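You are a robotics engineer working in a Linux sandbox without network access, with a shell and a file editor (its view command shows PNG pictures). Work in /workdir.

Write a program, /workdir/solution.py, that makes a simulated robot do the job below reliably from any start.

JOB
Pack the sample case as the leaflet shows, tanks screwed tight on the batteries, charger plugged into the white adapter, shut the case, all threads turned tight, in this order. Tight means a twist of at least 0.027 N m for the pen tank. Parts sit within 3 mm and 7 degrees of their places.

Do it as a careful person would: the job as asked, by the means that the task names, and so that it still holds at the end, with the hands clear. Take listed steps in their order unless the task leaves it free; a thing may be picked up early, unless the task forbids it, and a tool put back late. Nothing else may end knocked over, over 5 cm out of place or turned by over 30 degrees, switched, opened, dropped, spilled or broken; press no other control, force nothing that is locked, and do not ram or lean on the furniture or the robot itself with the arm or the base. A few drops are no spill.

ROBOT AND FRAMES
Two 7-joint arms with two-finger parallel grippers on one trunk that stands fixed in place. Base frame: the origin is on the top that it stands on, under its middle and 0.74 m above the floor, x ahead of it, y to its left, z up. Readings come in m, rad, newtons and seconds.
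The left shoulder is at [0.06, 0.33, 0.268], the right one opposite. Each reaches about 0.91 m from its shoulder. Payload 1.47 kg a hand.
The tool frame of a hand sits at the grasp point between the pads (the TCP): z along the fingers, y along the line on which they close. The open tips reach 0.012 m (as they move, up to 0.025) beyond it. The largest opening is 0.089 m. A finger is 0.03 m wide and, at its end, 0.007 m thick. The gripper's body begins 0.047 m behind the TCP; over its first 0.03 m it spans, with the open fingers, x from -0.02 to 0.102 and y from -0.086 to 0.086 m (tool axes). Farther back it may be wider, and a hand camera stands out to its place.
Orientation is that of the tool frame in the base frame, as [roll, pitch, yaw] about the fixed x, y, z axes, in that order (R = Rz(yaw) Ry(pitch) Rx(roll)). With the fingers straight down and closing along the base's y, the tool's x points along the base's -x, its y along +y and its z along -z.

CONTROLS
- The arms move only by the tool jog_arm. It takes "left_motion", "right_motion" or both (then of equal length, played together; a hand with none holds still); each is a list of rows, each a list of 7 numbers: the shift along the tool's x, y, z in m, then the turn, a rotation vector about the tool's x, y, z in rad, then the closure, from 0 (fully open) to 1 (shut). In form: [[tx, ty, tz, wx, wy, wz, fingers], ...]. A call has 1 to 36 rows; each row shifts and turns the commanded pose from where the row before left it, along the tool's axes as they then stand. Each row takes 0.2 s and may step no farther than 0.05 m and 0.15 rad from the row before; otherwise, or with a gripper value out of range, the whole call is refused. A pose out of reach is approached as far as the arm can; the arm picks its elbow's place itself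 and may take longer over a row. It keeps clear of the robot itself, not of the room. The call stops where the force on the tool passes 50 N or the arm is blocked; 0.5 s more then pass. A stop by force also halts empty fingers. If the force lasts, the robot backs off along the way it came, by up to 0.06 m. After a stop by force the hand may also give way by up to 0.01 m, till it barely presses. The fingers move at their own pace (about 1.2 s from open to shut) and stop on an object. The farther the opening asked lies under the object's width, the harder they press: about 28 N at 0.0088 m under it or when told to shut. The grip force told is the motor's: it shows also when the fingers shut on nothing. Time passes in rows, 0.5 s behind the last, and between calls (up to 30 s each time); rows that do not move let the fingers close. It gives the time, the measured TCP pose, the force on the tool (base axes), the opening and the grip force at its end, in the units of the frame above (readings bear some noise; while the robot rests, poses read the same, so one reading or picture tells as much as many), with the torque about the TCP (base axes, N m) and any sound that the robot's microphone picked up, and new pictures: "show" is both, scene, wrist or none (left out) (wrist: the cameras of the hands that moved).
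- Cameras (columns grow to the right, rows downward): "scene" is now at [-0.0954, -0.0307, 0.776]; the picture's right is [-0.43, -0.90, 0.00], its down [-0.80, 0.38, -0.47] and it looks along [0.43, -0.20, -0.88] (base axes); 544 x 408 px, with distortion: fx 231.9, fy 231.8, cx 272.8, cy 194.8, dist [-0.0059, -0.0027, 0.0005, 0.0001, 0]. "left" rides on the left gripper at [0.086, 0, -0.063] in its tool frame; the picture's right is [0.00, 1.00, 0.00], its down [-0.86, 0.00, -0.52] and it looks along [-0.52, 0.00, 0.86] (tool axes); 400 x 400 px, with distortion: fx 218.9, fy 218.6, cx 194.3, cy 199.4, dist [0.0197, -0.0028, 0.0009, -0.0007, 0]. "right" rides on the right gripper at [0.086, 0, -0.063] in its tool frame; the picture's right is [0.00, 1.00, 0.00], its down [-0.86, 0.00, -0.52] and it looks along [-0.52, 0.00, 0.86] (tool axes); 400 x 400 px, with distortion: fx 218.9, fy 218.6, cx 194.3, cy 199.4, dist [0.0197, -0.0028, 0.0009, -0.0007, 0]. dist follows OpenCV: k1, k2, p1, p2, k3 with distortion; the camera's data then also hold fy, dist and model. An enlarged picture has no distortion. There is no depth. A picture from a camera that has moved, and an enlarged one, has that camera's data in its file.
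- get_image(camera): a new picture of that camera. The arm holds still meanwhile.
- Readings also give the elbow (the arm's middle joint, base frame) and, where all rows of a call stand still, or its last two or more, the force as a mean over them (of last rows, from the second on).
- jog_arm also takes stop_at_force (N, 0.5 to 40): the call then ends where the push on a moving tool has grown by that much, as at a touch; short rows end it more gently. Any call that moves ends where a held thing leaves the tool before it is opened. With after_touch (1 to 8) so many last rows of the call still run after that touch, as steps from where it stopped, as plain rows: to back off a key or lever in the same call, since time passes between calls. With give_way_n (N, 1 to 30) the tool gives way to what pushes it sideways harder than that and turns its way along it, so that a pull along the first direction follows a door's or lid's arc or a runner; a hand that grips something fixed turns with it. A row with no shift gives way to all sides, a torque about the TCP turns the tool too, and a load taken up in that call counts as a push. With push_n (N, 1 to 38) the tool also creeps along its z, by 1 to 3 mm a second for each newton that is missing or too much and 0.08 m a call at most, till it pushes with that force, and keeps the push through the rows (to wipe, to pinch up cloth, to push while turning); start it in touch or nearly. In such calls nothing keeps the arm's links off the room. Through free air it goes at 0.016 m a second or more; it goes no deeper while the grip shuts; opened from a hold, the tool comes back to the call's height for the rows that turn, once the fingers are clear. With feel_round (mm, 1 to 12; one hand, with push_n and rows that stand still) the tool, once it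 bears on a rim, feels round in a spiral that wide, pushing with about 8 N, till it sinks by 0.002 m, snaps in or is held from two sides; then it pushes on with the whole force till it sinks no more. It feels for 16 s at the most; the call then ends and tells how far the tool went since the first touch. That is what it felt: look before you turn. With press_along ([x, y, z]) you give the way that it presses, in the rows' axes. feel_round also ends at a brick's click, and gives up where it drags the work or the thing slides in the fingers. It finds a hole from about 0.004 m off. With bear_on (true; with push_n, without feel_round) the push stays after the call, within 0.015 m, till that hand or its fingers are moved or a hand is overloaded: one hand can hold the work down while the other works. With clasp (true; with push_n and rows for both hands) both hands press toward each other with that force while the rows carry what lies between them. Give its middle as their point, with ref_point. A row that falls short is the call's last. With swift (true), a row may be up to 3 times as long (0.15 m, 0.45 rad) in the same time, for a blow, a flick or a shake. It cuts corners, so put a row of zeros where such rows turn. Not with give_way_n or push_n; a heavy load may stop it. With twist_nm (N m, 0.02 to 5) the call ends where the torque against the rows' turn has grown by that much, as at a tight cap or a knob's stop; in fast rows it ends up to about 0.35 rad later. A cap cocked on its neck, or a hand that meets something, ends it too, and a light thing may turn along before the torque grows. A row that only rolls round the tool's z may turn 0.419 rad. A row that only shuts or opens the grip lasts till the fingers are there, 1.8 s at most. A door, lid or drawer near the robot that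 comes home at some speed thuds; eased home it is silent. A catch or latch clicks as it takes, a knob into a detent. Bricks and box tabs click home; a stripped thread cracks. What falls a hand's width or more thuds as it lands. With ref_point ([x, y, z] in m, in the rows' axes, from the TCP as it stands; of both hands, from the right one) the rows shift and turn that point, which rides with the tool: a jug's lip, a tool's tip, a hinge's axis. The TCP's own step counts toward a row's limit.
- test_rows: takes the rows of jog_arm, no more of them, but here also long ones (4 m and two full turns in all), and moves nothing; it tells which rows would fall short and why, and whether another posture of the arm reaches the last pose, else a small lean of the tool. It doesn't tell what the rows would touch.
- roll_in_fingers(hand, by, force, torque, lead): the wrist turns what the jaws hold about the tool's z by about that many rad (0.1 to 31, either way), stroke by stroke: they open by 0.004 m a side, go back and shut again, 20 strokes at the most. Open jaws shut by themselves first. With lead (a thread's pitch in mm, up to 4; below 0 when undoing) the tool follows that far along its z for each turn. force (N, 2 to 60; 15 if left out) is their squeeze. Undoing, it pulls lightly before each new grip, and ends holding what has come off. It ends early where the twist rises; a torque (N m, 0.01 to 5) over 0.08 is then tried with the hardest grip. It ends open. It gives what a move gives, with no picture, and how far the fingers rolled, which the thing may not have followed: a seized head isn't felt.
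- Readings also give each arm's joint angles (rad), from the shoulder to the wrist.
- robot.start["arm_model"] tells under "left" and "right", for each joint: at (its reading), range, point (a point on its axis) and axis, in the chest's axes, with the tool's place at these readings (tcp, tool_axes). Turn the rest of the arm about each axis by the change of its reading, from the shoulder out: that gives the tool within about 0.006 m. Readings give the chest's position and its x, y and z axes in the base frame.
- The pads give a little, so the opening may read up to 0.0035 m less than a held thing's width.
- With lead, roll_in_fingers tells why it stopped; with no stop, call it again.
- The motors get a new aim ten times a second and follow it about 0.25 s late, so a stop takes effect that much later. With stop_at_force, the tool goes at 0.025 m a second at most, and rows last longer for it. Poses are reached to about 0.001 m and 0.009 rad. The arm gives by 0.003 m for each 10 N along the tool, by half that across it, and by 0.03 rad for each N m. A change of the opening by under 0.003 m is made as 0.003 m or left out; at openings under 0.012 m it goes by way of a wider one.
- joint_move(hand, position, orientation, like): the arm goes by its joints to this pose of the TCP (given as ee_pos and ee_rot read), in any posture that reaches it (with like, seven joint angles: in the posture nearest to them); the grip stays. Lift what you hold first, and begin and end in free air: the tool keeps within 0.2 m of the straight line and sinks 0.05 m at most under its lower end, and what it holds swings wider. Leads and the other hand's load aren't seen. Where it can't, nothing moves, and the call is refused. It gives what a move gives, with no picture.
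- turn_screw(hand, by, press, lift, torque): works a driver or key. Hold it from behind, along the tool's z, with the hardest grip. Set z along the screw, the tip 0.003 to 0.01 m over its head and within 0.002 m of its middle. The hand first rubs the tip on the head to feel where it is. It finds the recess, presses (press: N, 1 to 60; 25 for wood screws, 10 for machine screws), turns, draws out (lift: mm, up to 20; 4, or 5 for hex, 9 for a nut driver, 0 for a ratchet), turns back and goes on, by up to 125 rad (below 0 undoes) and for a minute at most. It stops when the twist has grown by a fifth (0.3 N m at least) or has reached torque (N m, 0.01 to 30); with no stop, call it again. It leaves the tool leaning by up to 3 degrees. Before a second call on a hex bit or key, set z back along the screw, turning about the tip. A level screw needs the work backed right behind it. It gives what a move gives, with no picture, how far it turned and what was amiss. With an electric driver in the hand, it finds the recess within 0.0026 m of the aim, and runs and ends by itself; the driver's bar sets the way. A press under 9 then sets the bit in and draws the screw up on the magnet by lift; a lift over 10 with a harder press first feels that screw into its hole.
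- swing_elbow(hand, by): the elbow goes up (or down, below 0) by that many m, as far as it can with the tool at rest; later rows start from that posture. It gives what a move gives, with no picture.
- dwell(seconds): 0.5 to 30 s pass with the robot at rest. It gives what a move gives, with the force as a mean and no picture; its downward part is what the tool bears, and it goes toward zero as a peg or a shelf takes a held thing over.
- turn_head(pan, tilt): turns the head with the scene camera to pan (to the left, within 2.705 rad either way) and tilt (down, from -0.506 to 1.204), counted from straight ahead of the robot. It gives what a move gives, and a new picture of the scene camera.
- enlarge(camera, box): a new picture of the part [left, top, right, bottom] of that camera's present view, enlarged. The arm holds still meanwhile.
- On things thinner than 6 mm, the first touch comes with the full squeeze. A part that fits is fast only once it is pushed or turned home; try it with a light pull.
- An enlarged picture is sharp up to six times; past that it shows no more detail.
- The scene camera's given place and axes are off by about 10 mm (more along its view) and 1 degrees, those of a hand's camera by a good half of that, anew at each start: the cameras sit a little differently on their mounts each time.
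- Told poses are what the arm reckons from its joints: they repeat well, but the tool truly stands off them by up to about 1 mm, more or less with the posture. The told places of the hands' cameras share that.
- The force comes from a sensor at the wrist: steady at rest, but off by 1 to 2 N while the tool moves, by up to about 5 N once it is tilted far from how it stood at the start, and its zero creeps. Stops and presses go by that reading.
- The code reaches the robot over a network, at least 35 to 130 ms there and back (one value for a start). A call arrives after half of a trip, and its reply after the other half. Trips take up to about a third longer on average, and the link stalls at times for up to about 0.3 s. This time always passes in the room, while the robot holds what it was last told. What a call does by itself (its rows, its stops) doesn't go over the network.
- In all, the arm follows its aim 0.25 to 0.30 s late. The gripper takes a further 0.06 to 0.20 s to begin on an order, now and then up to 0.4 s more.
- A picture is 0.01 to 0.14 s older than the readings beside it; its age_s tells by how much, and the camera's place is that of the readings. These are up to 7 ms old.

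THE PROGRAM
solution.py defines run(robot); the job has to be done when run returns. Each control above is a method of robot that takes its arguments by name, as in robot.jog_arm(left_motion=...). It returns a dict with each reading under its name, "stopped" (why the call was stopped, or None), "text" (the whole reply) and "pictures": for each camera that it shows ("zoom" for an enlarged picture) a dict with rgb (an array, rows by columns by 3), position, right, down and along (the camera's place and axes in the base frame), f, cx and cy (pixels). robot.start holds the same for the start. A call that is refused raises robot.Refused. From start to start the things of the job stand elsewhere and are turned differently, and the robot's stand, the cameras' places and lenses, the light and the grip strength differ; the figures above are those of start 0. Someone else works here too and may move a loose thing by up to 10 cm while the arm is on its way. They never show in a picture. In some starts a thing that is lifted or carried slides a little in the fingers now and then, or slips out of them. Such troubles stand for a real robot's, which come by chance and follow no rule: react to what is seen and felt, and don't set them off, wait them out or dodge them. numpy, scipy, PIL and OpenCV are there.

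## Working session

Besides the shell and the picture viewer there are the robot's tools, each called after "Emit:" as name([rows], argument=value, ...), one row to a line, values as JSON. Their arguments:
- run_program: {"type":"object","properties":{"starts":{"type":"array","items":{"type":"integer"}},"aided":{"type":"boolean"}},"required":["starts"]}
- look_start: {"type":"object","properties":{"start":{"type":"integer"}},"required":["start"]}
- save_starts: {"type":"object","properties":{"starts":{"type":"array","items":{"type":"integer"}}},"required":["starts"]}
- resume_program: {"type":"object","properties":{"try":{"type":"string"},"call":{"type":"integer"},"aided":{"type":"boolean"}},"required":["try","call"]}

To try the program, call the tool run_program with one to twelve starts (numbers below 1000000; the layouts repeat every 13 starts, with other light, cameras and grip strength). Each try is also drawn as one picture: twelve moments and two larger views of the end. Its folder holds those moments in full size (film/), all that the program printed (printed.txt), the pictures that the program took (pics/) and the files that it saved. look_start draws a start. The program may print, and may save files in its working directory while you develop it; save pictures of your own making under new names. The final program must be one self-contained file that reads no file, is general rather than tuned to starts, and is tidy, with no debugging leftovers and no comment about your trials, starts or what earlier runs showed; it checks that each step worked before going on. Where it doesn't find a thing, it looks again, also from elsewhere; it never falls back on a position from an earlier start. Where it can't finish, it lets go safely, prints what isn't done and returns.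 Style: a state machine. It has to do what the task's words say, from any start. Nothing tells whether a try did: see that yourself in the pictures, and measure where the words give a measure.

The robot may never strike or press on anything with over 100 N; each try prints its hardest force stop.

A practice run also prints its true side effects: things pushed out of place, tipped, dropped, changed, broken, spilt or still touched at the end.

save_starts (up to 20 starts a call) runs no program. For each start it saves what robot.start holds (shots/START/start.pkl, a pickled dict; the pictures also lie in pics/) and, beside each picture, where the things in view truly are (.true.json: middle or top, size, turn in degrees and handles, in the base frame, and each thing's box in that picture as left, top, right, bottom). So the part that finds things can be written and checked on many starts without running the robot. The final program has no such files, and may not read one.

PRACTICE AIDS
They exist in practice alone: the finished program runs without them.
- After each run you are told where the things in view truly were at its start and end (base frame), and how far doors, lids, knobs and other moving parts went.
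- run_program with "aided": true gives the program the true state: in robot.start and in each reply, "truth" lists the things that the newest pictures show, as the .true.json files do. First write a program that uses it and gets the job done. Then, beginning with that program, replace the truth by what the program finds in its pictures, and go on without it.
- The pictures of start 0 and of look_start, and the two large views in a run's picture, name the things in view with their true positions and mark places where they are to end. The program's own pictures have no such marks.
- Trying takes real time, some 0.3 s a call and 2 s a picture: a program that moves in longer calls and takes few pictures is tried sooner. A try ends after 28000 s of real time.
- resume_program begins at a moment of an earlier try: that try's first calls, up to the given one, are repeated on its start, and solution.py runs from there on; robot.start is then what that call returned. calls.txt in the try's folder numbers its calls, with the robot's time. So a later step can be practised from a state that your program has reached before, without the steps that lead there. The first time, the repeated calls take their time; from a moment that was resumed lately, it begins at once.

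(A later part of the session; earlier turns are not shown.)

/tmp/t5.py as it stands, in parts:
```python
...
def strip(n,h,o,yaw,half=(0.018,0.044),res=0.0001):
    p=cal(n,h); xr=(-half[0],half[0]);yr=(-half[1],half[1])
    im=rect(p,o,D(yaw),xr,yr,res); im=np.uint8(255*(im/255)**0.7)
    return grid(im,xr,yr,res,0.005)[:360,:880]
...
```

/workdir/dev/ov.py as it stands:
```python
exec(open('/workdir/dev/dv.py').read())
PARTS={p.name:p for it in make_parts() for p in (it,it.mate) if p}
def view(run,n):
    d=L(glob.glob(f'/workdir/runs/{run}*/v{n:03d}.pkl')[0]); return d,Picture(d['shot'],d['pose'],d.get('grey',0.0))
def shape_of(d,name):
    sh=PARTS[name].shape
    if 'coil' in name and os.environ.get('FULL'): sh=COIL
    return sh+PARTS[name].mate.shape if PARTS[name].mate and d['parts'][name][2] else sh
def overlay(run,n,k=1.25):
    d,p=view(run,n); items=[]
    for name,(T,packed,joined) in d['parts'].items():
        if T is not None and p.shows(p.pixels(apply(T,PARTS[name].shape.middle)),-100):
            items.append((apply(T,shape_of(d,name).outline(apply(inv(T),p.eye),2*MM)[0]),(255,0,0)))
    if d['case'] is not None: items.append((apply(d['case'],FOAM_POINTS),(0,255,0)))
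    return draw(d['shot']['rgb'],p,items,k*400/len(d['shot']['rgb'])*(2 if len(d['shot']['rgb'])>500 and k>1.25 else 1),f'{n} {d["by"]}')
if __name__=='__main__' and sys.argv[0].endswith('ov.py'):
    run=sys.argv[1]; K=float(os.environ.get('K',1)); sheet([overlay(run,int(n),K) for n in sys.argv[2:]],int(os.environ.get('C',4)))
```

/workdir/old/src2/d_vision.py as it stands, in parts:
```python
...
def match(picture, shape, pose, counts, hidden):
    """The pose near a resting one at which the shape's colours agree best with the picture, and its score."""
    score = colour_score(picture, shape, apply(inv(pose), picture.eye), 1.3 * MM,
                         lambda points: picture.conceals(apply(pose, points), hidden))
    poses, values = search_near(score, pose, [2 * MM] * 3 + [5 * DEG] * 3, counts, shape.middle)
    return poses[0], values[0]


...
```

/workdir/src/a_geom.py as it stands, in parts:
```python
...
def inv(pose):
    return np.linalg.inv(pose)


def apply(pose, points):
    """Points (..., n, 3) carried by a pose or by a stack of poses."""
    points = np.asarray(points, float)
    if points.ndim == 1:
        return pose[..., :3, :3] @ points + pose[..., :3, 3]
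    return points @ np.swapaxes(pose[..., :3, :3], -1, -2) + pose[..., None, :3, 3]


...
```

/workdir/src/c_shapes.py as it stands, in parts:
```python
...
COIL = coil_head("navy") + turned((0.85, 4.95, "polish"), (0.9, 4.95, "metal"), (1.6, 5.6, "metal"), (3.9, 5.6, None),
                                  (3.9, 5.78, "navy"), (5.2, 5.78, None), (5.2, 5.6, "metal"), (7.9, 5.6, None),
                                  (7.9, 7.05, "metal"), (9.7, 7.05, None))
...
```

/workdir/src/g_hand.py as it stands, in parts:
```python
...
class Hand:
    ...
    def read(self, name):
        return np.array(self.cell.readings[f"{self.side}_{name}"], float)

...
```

```bash
cd /workdir && grep -c "^DROP " runs/045_*/log.txt | tr '\n' ' '
python3 - <<'E'
exec(open('/workdir/dev/ov.py').read())
import re
for s in (112,115,116,118,119):
    T=open(f'runs/045_start{s}/log.txt').read().split('\n')
    for i,l in enumerate(T):
        if l.startswith('LOWER_LID'):
            name=l.split(' [')[0][10:]; n=int(re.match(r'\s+v(\d+)',[x for x in T[i:i+4] if 'lid at' in x][0]).group(1)); d,p=view(f'045_start{s}',n)
            P=d['parts'][name][0]; c=apply(P,COIL.middle); print(s,T[i-1].strip()[:60],c.round(3),apply(inv(d['case']),c).round(3))
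E
grep -n -B3 -A12 "v46 detour" runs/045_start119/log.txt | cut -c1-150; FULL=1 K=1 C=4 python3 dev/ov.py 045_start119 47 48 49 50; cp pics/m1.png pics/m2.png; FULL=1 K=1 C=3 python3 dev/ov.py 045_start115 114 115 116; cp pics/m1.png pics/m3.png;  FULL=1 K=1 C=3 python3 dev/ov.py 045_start118 132 133 134; python3 -c "
from PIL import Image
a=[Image.open('pics/m%d.png'%k) for k in (2,3,1)]
W=Image.new('RGB',(1600,1200))
for k,i in enumerate(a): W.paste(i,(0,400*k))
W.save('pics/m1.png')"
```

```text
runs/045_start112/log.txt:3 runs/045_start113/log.txt:4 runs/045_start114/log.txt:3 runs/045_start115/log.txt:3 runs/045_start116/log.txt:4 runs/045_start117/log.txt:4 runs/045_start118/log.txt:4 runs/045_start119/log.txt:4 112 v101 find coil 1 [0.24 0.24 0.16 0.15 0.15] [ 0.17  -0.354  0.015] [-0.107 -0.08  -0.012]
112 v135 find coil 1 [0.16 0.15 0.14 0.12 0.11] [ 0.114 -0.334  0.015] [-0.159 -0.05  -0.01 ]
115 v101 find coil 1 [0.23 0.22 0.22 0.21 0.19] [ 0.187 -0.189  0.028] [-0.097  0.083  0.002]
116 v114 find coil 2 [0.28 0.27 0.26 0.23 0.23] [ 0.172 -0.201  0.015] [-0.105  0.042 -0.011]
116 v156 find coil 3 [0.38 0.31 0.24 0.23 0.21] [ 0.171 -0.19   0.028] [-0.107  0.053  0.001]
118 v107 find coil 1 [0.28 0.25 0.22 0.22 0.22] [ 0.166 -0.372  0.015] [-0.107 -0.08  -0.011]
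118 v154 find coil 2 [0.27 0.26 0.26 0.25 0.23] [ 0.176 -0.381  0.028] [-0.097 -0.09   0.002]
119 v170 find coil 1 [0.22 0.16 0.15 0.15 0.14] [ 0.249 -0.096  0.028] [-0.094  0.094  0.002]
119 v193 find coil 1 [0.2  0.19 0.19 0.15 0.14] [ 0.18  -0.198  0.028] [-0.097 -0.029  0.001]
119 v221 find coil 2 [0.27 0.25 0.22 0.17 0.17] [ 0.253 -0.094  0.028] [-0.091  0.098  0.002]
149-        true white mains  [ 0.26 -0.92  0.74] tilt 0 vs 0.33
150-PICK charger [call 286, t 530, real 865]
151-    v46 pick charger None None inf
152:    v46 detour left 0.02 [ 0.4  -0.01  0.01] [0. 1. 0.]
153-    v47 resting charger 0.82 [-0.65  1.31  0.   -0.06  1.1  -0.13]
154-  TROUBLE the left hand did not get hold of the charger [call 298]
155-RECOVER charger [call 298, t 546, real 883]
156-PINPOINT charger [call 300, t 549, real 887]
157-    v49 pinpoint [0.76 0.76 0.76 0.75] 0.76 [215.32  14.03  19.52] [-0.99  0.1  -0.  ]
158-PICK charger [call 316, t 570, real 921]
159-    v49 pick charger None None inf
160-    v49 detour right 0.04 [ 0.36 -0.08  0.01] [-1. -0.  0.]
161-    v50 resting charger 0.75 [-0.11 -0.18  0.   -0.03  0.12 -0.49]
162-PUT_DOWN charger [call 338, t 617, real 960]
163-    v51    still 0.73 [ 0.54  0.04 -1.23  0.01 -0.76 -0.02]
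164-    v51 held charger 0.73 0.8 [-0.53  0.21 -1.21 -0.1  -0.77 -0.  ]
```

View /workdir/pics/m1.png

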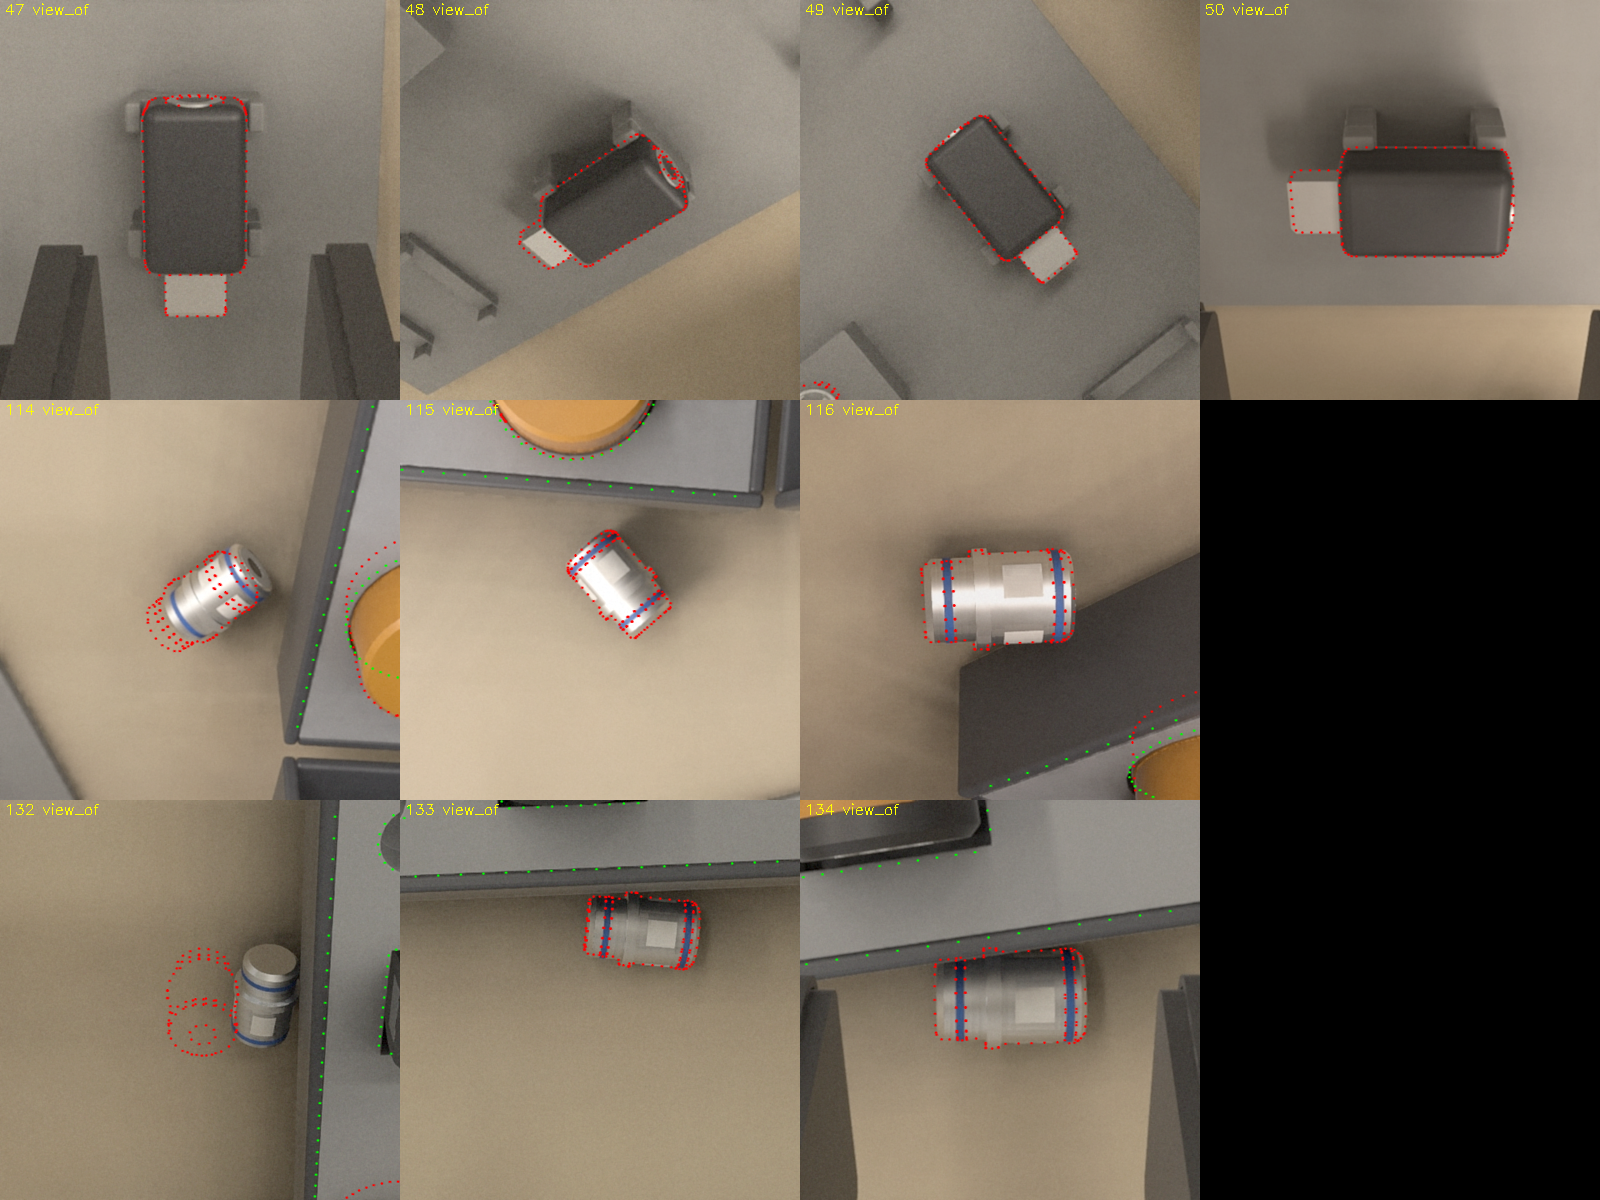

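```bash
cd /workdir && ls && wc -l src/*
```

```text
__pycache__
dev
old
pics
runs
shots
solution.py
src
start0
   128 src/a_geom.py
   217 src/b_arm.py
   161 src/c_shapes.py
   303 src/d_vision.py
    77 src/e_models.py
   154 src/f_parts.py
   230 src/g_hand.py
   176 src/h_cell.py
   267 src/h_finder.py
   175 src/i_handling.py
   295 src/j_pens.py
   261 src/m_machine.py
  2444 total
```

```bash
cd /workdir && cat src/f_parts.py src/g_hand.py
```

```text
# ---------------------------------------------------------------- the parts

UPRIGHT = turn(y=-90 * DEG)
SQUARE_TURNS = [turn(*vector) for vector in Rotation.create_group("O").as_rotvec()]
RACK_HEIGHT = 0.02
BOTTLE_COLOURS = ("red", "yellow", "green", "brown")
PEN_COLOURS = ("white", "purple")


def placed_at(x, y, z, yaw):
    """A pose from millimetres and degrees."""
    return shift(x * MM, y * MM, z * MM) @ turn(z=yaw * DEG)


def on_end(pose):
    return abs(pose[2, 0]) > 0.7


@dataclass(eq=False)
class Grip:
    """A pose of the tool in a part's frame, the width between the pads, and how much worse than the best it is."""
    pose: np.ndarray
    width: float
    drawback: float


def grips(width, *ways, base=np.eye(4), flipped=2.5):
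    """Grips from above on something that lies along x, each with the camera toward either end.

    A way is (place of the finger's middle along x, depth of its lowest point under the axis, lean of the hand's top
    toward +x) in mm and degrees. The camera sees the part best from the side that the hand leans away from.
    """
    found = []
    for flip, (rank, (place, depth, lean)) in itertools.product((1, -1), enumerate(ways)):
        side, lean = flip * (1 if lean <= 0 else -1), lean * DEG
        height = 4 + 12 * abs(np.sin(lean)) - 4 * np.cos(lean) - depth
        pose = shift(place * MM, 0, height * MM) @ pointing_down(np.pi * (side < 0), lean * side)
        drawback = 0.6 * rank + (flipped if flip < 0 else 0)
        found.append(Grip(base @ pose @ shift(z=-finger_tip(width * MM)), width * MM, drawback))
    return [grip for grip in found if np.isfinite(grip.drawback)]


@dataclass(eq=False)
class Part:
    """A thing to pack, and what is known of it.

    seat is its place in the case's frame, and mate the part that is still to be joined to it. marks tell its ends
    apart: each a spot, the way that it faces, a step from it onto plain colour, its breadth and its contrast. height is
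    that of its middle on the rack, and cradles tells where along x (mm) the rack bears it. pose is where it last
    rested, doubts holds the spots at which it was sought in vain, and failures the tool poses at which it was not
    gripped.
    """
    name: str
    shape: Shape
    colour: str
    grips: list
    seat: np.ndarray = None
    mate: object = None
    is_round: bool = True
    stands: bool = False
    marks: list = ()
    height: float = RACK_HEIGHT
    cradles: tuple = ()
    pose: np.ndarray = None
    doubts: list = field(default_factory=list)
    failures: list = field(default_factory=list)
    known: bool = False
    level_known: bool = False
    on_rack: bool = False
    loose: bool = False
    packed: bool = False

    @property
    def centre(self):
        return apply(self.pose, self.shape.middle)

    def rack(self):
        """Balls round the cradles and their posts, or round the bar that a coil stands in."""
        if self.shape is RACKED_COIL:
            return np.array([(*self.centre[:2], 0.004, 0.016)])
        across = np.linspace(-1, 1, 5) * (self.shape.size[1] / 2 + 0.002)
        spots = [(x * MM, y, z) for x in self.cradles for y in across for z in (-0.011, -0.005)]
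        return np.c_[apply(self.pose, np.reshape(spots, (-1, 3))), np.full(len(spots), 0.003)]

    def join_mate(self):
        self.shape, self.mate = self.shape + self.mate.shape, None

    def alike(self, pose, like):
        """A measured pose; the roll of a round part cannot be seen and is taken from another."""
        return aligned(pose, like) if self.is_round else pose

    def reversed(self, pose):
        """The pose with the part's ends swapped."""
        return pose @ shift(*2 * self.shape.middle) @ turn(z=np.pi)

    def stances(self):
        """The ways in which the part can rest, the proper one first."""
        lying = [np.eye(4)] if self.is_round else [np.eye(4), turn(x=90 * DEG)]
        standing = [turn(z=np.pi) @ UPRIGHT, inv(UPRIGHT)] if self.shape.size[0] < 0.08 else []
        return standing + lying if self.stands else lying + standing

    def uprightness(self, pose):
        """1 in the proper stance, 0 on its side, -1 upside down."""
        return round(pose[2, 0] if self.stands else abs(pose[2, 2]))

    def spare_grips(self, pose):
        """Grips across the part at rest in any pose, each with a stance in which it can set the part down again."""
        ahead = heading(pose[:3, 2 if on_end(pose) else 0])
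        found = [(grip, self.stances()[0]) for grip in self.grips if self.uprightness(pose) == 1]
        for quarter in range(4):
            base = inv(pose) @ shift(*apply(pose, self.shape.middle)) @ turn(z=ahead + quarter * 90 * DEG)
            stance = max(SQUARE_TURNS, key=lambda square: np.trace(square @ base))
            tipped = turn(y=90 * DEG) @ stance
            length, width, _ = np.abs(stance[:3, :3]) @ self.shape.size / MM
            if width < 70:
                ways = [(0, 3, 0), (0, 3, -20), (0, 3, -35)] + [(-7, 3, -42)] * int(length > 45)
                found += [(grip, stance) for grip in grips(width, *ways, base=base, flipped=1.0)]
            if width < 50 and self.uprightness(tipped) > self.uprightness(stance):
                end_to_end = abs(stance[1, 0]) > 0.5
                leaning = [(6 if end_to_end else min(7, length / 2 - 10), 5, lean) for lean in (-57, -62)]
                found += [(grip, tipped) for grip in grips(width, *leaning, base=base, flipped=np.inf)]
        return found


def make_pen(number, colour):
    tank_grips = grips(14, (27.5, 6, -25), (27.5, 6, -15), (10.5, 5, 20), flipped=np.inf)
    tank = Part(f"tank {number}", TANK, "blue", tank_grips, cradles=(5, 42))
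    battery_grips = grips(14, (-15.5, 6, -25), (-14, 7, -35), (-33.5, 4.5, 25), (-34, 6, 35))
    return Part(f"{colour} battery", battery_shape(colour), colour, battery_grips, mate=tank,
                marks=[((-0.016, 0, 0.007), UP, (0.006, 0, 0), 0.004, 0.25)], cradles=(-73, -11))


def make_parts():
    """The parts in the leaflet's order. The seats of pens and bottles are set once their tags have been read."""
    car = Part("car adapter", CAR_ADAPTER, "black", grips(19.6, (45.5, 5, -25), (46.5, 5, -35)),
               placed_at(27.55, 109.55, 1.7, -90), cradles=(10, 48))
    adapter = Part("white adapter", ADAPTER, "white", grips(30, (18, 0, -55), (18, 0, -60), flipped=np.inf),
                   is_round=False, marks=[((0, 0, 0), (-1, 0, 0), (0, 0, 0.007), 0.006, 0.25)], cradles=(4.5, 33.5))
    charger = Part("charger", CHARGER, "black", grips(20, (-9, 4, -45), (-10, 4, -52), flipped=np.inf),
                   placed_at(-34.5, 57.6, 0.6, 180), adapter, is_round=False, cradles=(-29, -4))
    bottle_grips = grips(19, (28.5, 5, -30), (29.5, 6, -35), (28, 4, -25), (30.5, 6, -45))
    bottles = [Part(f"{colour} bottle", bottle_shape(colour), colour, bottle_grips, cradles=(7, 52))
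               for colour in BOTTLE_COLOURS]
    tin_grips = grips(31.4, (6, 0, -40), (6, 0, -33), (6, 0, -48), (6, 0, -56), base=shift(0.0095) @ inv(UPRIGHT))
    tin = Part("tin", TIN, "orange", tin_grips, placed_at(-50.5, 100.6, -6.7, 180) @ UPRIGHT, stands=True,
               marks=[((0.0199, 0, 0), (1, 0, 0), (0, 0.0105, 0), 0.006, 0.08)], height=0.014)
    coil_grips = grips(13, (0, 0, 0), base=shift(0.011) @ inv(UPRIGHT), flipped=0)
    window = (0.015, 0, 0.0058), UP, (0.0034, 0, 0), 0.009, 0.25
    hole = (0.022, 0, 0), (1, 0, 0), (0, 0.0038, 0), 0.005, 0.4
    coils = [Part(f"coil {number}", RACKED_COIL, "white", coil_grips, placed_at(63.5, y, -7.7, 90) @ UPRIGHT,
                  stands=True, marks=[window, hole], height=0.0204) for number, y in enumerate(COIL_ROWS, 1)]
    return [make_pen(*pen) for pen in enumerate(PEN_COLOURS, 1)] + [car, charger, *bottles, tin, *coils]


# ---------------------------------------------------------------- one hand

class Hand:
    """An arm with its gripper and camera.

    aim is the commanded pose, entry the pose in free air from which the present work began, part what the hand
    holds, and hold that part's pose in the tool frame. If the part is to be put down, set_down lists the poses that
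    are preferred for that.
    """

    def __init__(self, cell, side):
        self.cell, self.side = cell, side
        self.arm = Arm(cell.readings, side)
        view = cell.readings["pictures"][side]
        self.mount = inv(self.tool) @ frame(view["position"], view["right"], view["along"])
        self.focal, self.centre, self.width = view["f"], np.array([view["cx"], view["cy"]]), len(view["rgb"])
        self.aim, self.closure, self.grey = self.tool, 0.0, None
        self.entry = self.part = self.hold = self.held_width = self.set_down = None

    def read(self, name):
        return np.array(self.cell.readings[f"{self.side}_{name}"], float)

    @property
    def tool(self):
        pose = shift(*self.read("ee_pos"))
        pose[:3, :3] = Rotation.from_euler("xyz", self.read("ee_rot")).as_matrix()
        return pose

    @property
    def opening(self):
        return float(self.read("grip_width"))

    @property
    def held(self):
        return self.tool @ self.hold

    @property
    def other(self):
        return self.cell.hands["left" if self.side == "right" else "right"]

    @property
    def load(self):
        """Balls round the held part, in the tool frame."""
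        return self.part.shape.balls(self.hold) if self.part else NO_LOAD

    def balls(self, joints):
        return np.c_[self.arm.balls(joints, np.vstack([BODY_BALLS * MM, finger_balls(self.opening), self.load]))]

    def planner(self, opening=None, load=None, other_parked=False, walls=None):
        cell, other = self.cell, self.other
        things = np.vstack([other.balls(other.parking if other_parked else other.read("joint angles")), cell.clutter()])
        return Planner(self.arm, self.read("joint angles"), opening or self.opening,
                       self.load if load is None else load, walls or ROOM + cell.lid_boxes(), cell.floors(), things)

    def act(self, control, **arguments):
        """A control that moves this arm; tells whether it ended at a touch or twist that it was told to stop at."""
        reply = self.cell.call(control, **arguments)
        short = [text for name, text in reply.items() if "out of reach" in name]
        if reply["stopped"] or short or control == "roll_in_fingers":
            self.aim = self.tool
        if short:
            raise Trouble(f"the {self.side} hand is out of reach: {short[0]}")
        if self.part and (self.opening < 0.4 * self.held_width or "left the tool" in (reply["stopped"] or "")):
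            part, pose, self.part = self.part, self.held, None
            part.pose, part.known = pose, False
            raise Trouble(f"the {part.name} slipped out of the {self.side} hand")
        if reply["stopped"] and "asked" not in reply["stopped"]:
            raise Trouble(f"the {self.side} hand was stopped: {reply['stopped']}")
        return bool(reply["stopped"])

    def jog(self, rows, **options):
        motion = [[*map(float, row), self.closure] for row in rows]
        return self.act("jog_arm", **{f"{self.side}_motion": motion}, **options)

    def follow(self, poses, **options):
        """Move through poses that lie close together; tells whether a touch ended the move."""
        rows = [offset(np.eye(4), inv(before) @ after) for before, after in zip([self.aim] + poses, poses)]
        self.aim = poses[-1]
        return any(self.jog(rows[first:first + 36], **options) for first in range(0, len(rows), 36))

    def move(self, goal, speed=0.1, **options):
        """A straight move; tells whether a touch ended it."""
        change = offset(self.aim, goal)
        count = int(max(np.linalg.norm(change[:3]) / (0.2 * speed), np.linalg.norm(change[3:]) / 0.12)) + 1
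        return self.follow([nudge(self.aim, change * step / count) for step in range(1, count + 1)], **options)

    def creep(self, goal, what):
        """A slow straight move close by other things, on which nothing should be touched."""
        if self.move(goal, 0.025, stop_at_force=6):
            raise Trouble(f"the {self.side} hand met something on its way to {what}")

    def settle(self, goal, point, tolerance=0.3 * MM):
        """A short move, corrected until a point of the tool lies where it should."""
        self.move(goal, 0.03)
        for attempt in range(6):
            error = apply(goal, point) - apply(self.tool, point)
            if np.linalg.norm(error * (1, 1, 0.5)) < tolerance * (1 + 0.15 * attempt):
                break
            self.move(shift(*0.7 * error) @ self.aim)

    def travel(self, goal, joints):
        """Go to a pose in a chosen posture, round everything that is in the way; tells whether there was a way."""
        shunned = []
        while len(shunned) < 4 and (path := self.planner().route(joints, shunned)):
            stops, self.entry = [self.read("joint angles")], None
            for end in path:
                length = np.abs((end - stops[-1]) * (1, 1, 1, 1, 1, 1, 0.5)).max()
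                stops += list(np.linspace(stops[-1], end, int(length / 0.7) + 2)[1:])
            try:
                for stop in stops[1:]:
                    self.swing(goal if stop is stops[-1] else self.arm.tool(stop), stop)
            except Refusal:
                shunned.append((self.read("joint angles") + stop) / 2)
                continue
            self.entry = goal
            return True
        return False

    def swing(self, pose, joints):
        angles = Rotation.from_matrix(pose[:3, :3]).as_euler("xyz")
        self.act("joint_move", hand=self.side, position=pose[:3, 3].tolist(), orientation=angles.tolist(),
                 like=joints.tolist())
        self.aim = pose

    def reach(self, choices, margin=WORK_MARGIN, **setting):
        """Go to the first pose of the first choice whose further poses can then be reached in straight moves."""
        for poses in choices:
            tried = []
            for _, joints in self.planner(**setting).postures(poses, margin):
                if len(tried) < 3 and all(np.abs(joints - earlier).max() > 0.25 for earlier in tried):
                    if self.travel(poses[0], joints):
                        return poses
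                    tried.append(joints)
        raise NoWay(f"the {self.side} hand finds no free posture")

    def back_out(self):
        """Return to where the present work began. Turning back comes first, as that undoes a thread."""
        self.aim = self.tool
        if self.entry is not None and not close_by(self.aim, self.entry, 2 * MM, 2 * DEG):
            for goal in (shift(*(self.aim - self.entry)[:3, 3]) @ self.entry, self.entry):
                if self.move(goal, 0.025, stop_at_force=15):
                    raise Trouble(f"the {self.side} hand is caught")

    @property
    def parking(self):
        return np.array(OUT_OF_THE_WAY if self.side == "left" and self.part is None else PARKING[self.side])

    def park(self, joints=None):
        joints = self.parking if joints is None else np.array(joints)
        if np.abs(joints - self.read("joint angles")).max() > 0.2 and not self.travel(self.arm.tool(joints), joints):
            raise NoWay(f"the {self.side} hand finds no way to its parking place")

    def open_to(self, opening):
        self.closure = float(np.clip(1 - opening / FULL_OPENING, 0, 1))
        self.jog([np.zeros(6)])

    def grasp(self, part, pose, width):
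        """Shut the fingers on a part that lies at this pose. The pads centre it and turn it parallel to themselves."""
        before = self.opening
        self.open_to(0)
        if not -3.5 * MM < self.opening - width < 1.5 * MM:
            self.open_to(before)
            raise Trouble(f"the {self.side} hand did not get hold of the {part.name}")
        hold = inv(self.tool) @ pose @ shift(*part.shape.middle)
        across, chief = hold[1, :3], np.abs(hold[1, :3]).argmax()
        gripped_side = unit(across * ((0, 1, 1) if part.is_round and chief else np.eye(3)[chief]))
        hold = nudge(hold, np.r_[0, -hold[1, 3], 0, np.cross(hold[:3, :3] @ gripped_side, (0, 1, 0))])
        self.part, self.hold = part, hold @ shift(*-part.shape.middle)
        self.held_width, self.set_down, part.on_rack = self.opening, None, False

    def release(self, gap):
        part, pose, self.part = self.part, self.held, None
        self.open_to(self.opening + 2 * gap)
        part.pose, part.known = pose, True

    def viewing(self, point, distance, yaw, slant=0.0):
        """The pose from which the camera looks at a point, slanted from the vertical toward the heading yaw."""
        camera = shift(*point) @ turn(z=yaw) @ turn(y=slant) @ frame(distance * UP, (0, -1, 0), -UP)
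        return camera @ inv(self.mount)

    def look(self, points=None, margin=0.0):
        """An enlarged picture of the points with a margin round them, or the whole view."""
        camera, low, size = self.tool @ self.mount, np.zeros(2), self.width
        if points is not None:
            local = apply(inv(camera), points)
            local[:, 2] = np.maximum(local[:, 2], 0.03)
            pixels = np.clip(self.centre + self.focal * local[:, :2] / local[:, 2:], 0, self.width)
            size = np.ptp(pixels, axis=0).max() + 2 * margin * self.focal / local[:, 2].mean()
            size = int(np.clip(size, self.width / 6 + 1, self.width))
            low = np.clip((pixels.min(0) + pixels.max(0) - size) / 2, 0, self.width - size)
        return self.develop(self.enlarge(*map(int, low), size))

    def overview(self):
        """Nearly the whole view, sharper than one picture shows it. The first one gives the camera's grey."""
        size = int(0.44 * self.width)
        starts = self.width // 2 + 4 - size, self.width // 2 - 4
        shot = stitch([self.enlarge(left, top, size) for top in starts for left in starts])
        if self.grey is None:
            self.grey = self.develop(shot).grey()
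        return self.develop(shot)

    def enlarge(self, left, top, size):
        return self.cell.call("enlarge", camera=self.side, box=[left, top, left + size, top + size])["pictures"]["zoom"]

    def develop(self, shot):
        return Picture(shot, self.tool @ self.mount, 0.0 if self.grey is None else self.grey)

    def calibrate(self):
        """Find how the camera really sits, from the edges of its own fingers, half shut and at their open stop."""
        nominal, tool, views = self.mount, np.eye(4), []
        for opening, sides, margin in ((0.031, [(1, -1)], 0.016), (FULL_OPENING, [(1,), (-1,)], 0.008)):
            self.open_to(opening)
            opening = self.opening if opening < FULL_OPENING else opening
            for signs in sides:
                corners = [(x, sign * (opening / 2 + y), finger_tip(opening) - z)
                           for sign in signs for x in (-0.016, 0.016) for y in (0, 0.012) for z in (0, 0.025)]
                picture = self.look(apply(self.tool, corners), margin)
                picture.pose, picture.eye = nominal, nominal[:3, 3]
                views.append((picture, finger_outline(opening)))
            if len(views) == 1:
                moves = np.eye(6)[:3] * 2 * MM
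                score = contrast_score(picture, *views[0][1](picture, tool), 1.2 * MM)
                tool = search(score, lattice(tool, moves, (10, 10, 10)), moves)[0][0]
            tool, share = fit(views, tool, [10 * MM] * 3 + [0.008] * 3, 1.5 * MM, prior=np.eye(4))
            if share < 0.7:
                self.mount = nominal
                raise Trouble(f"the {self.side} camera does not make out its fingers")
            self.mount = inv(tool) @ nominal
```

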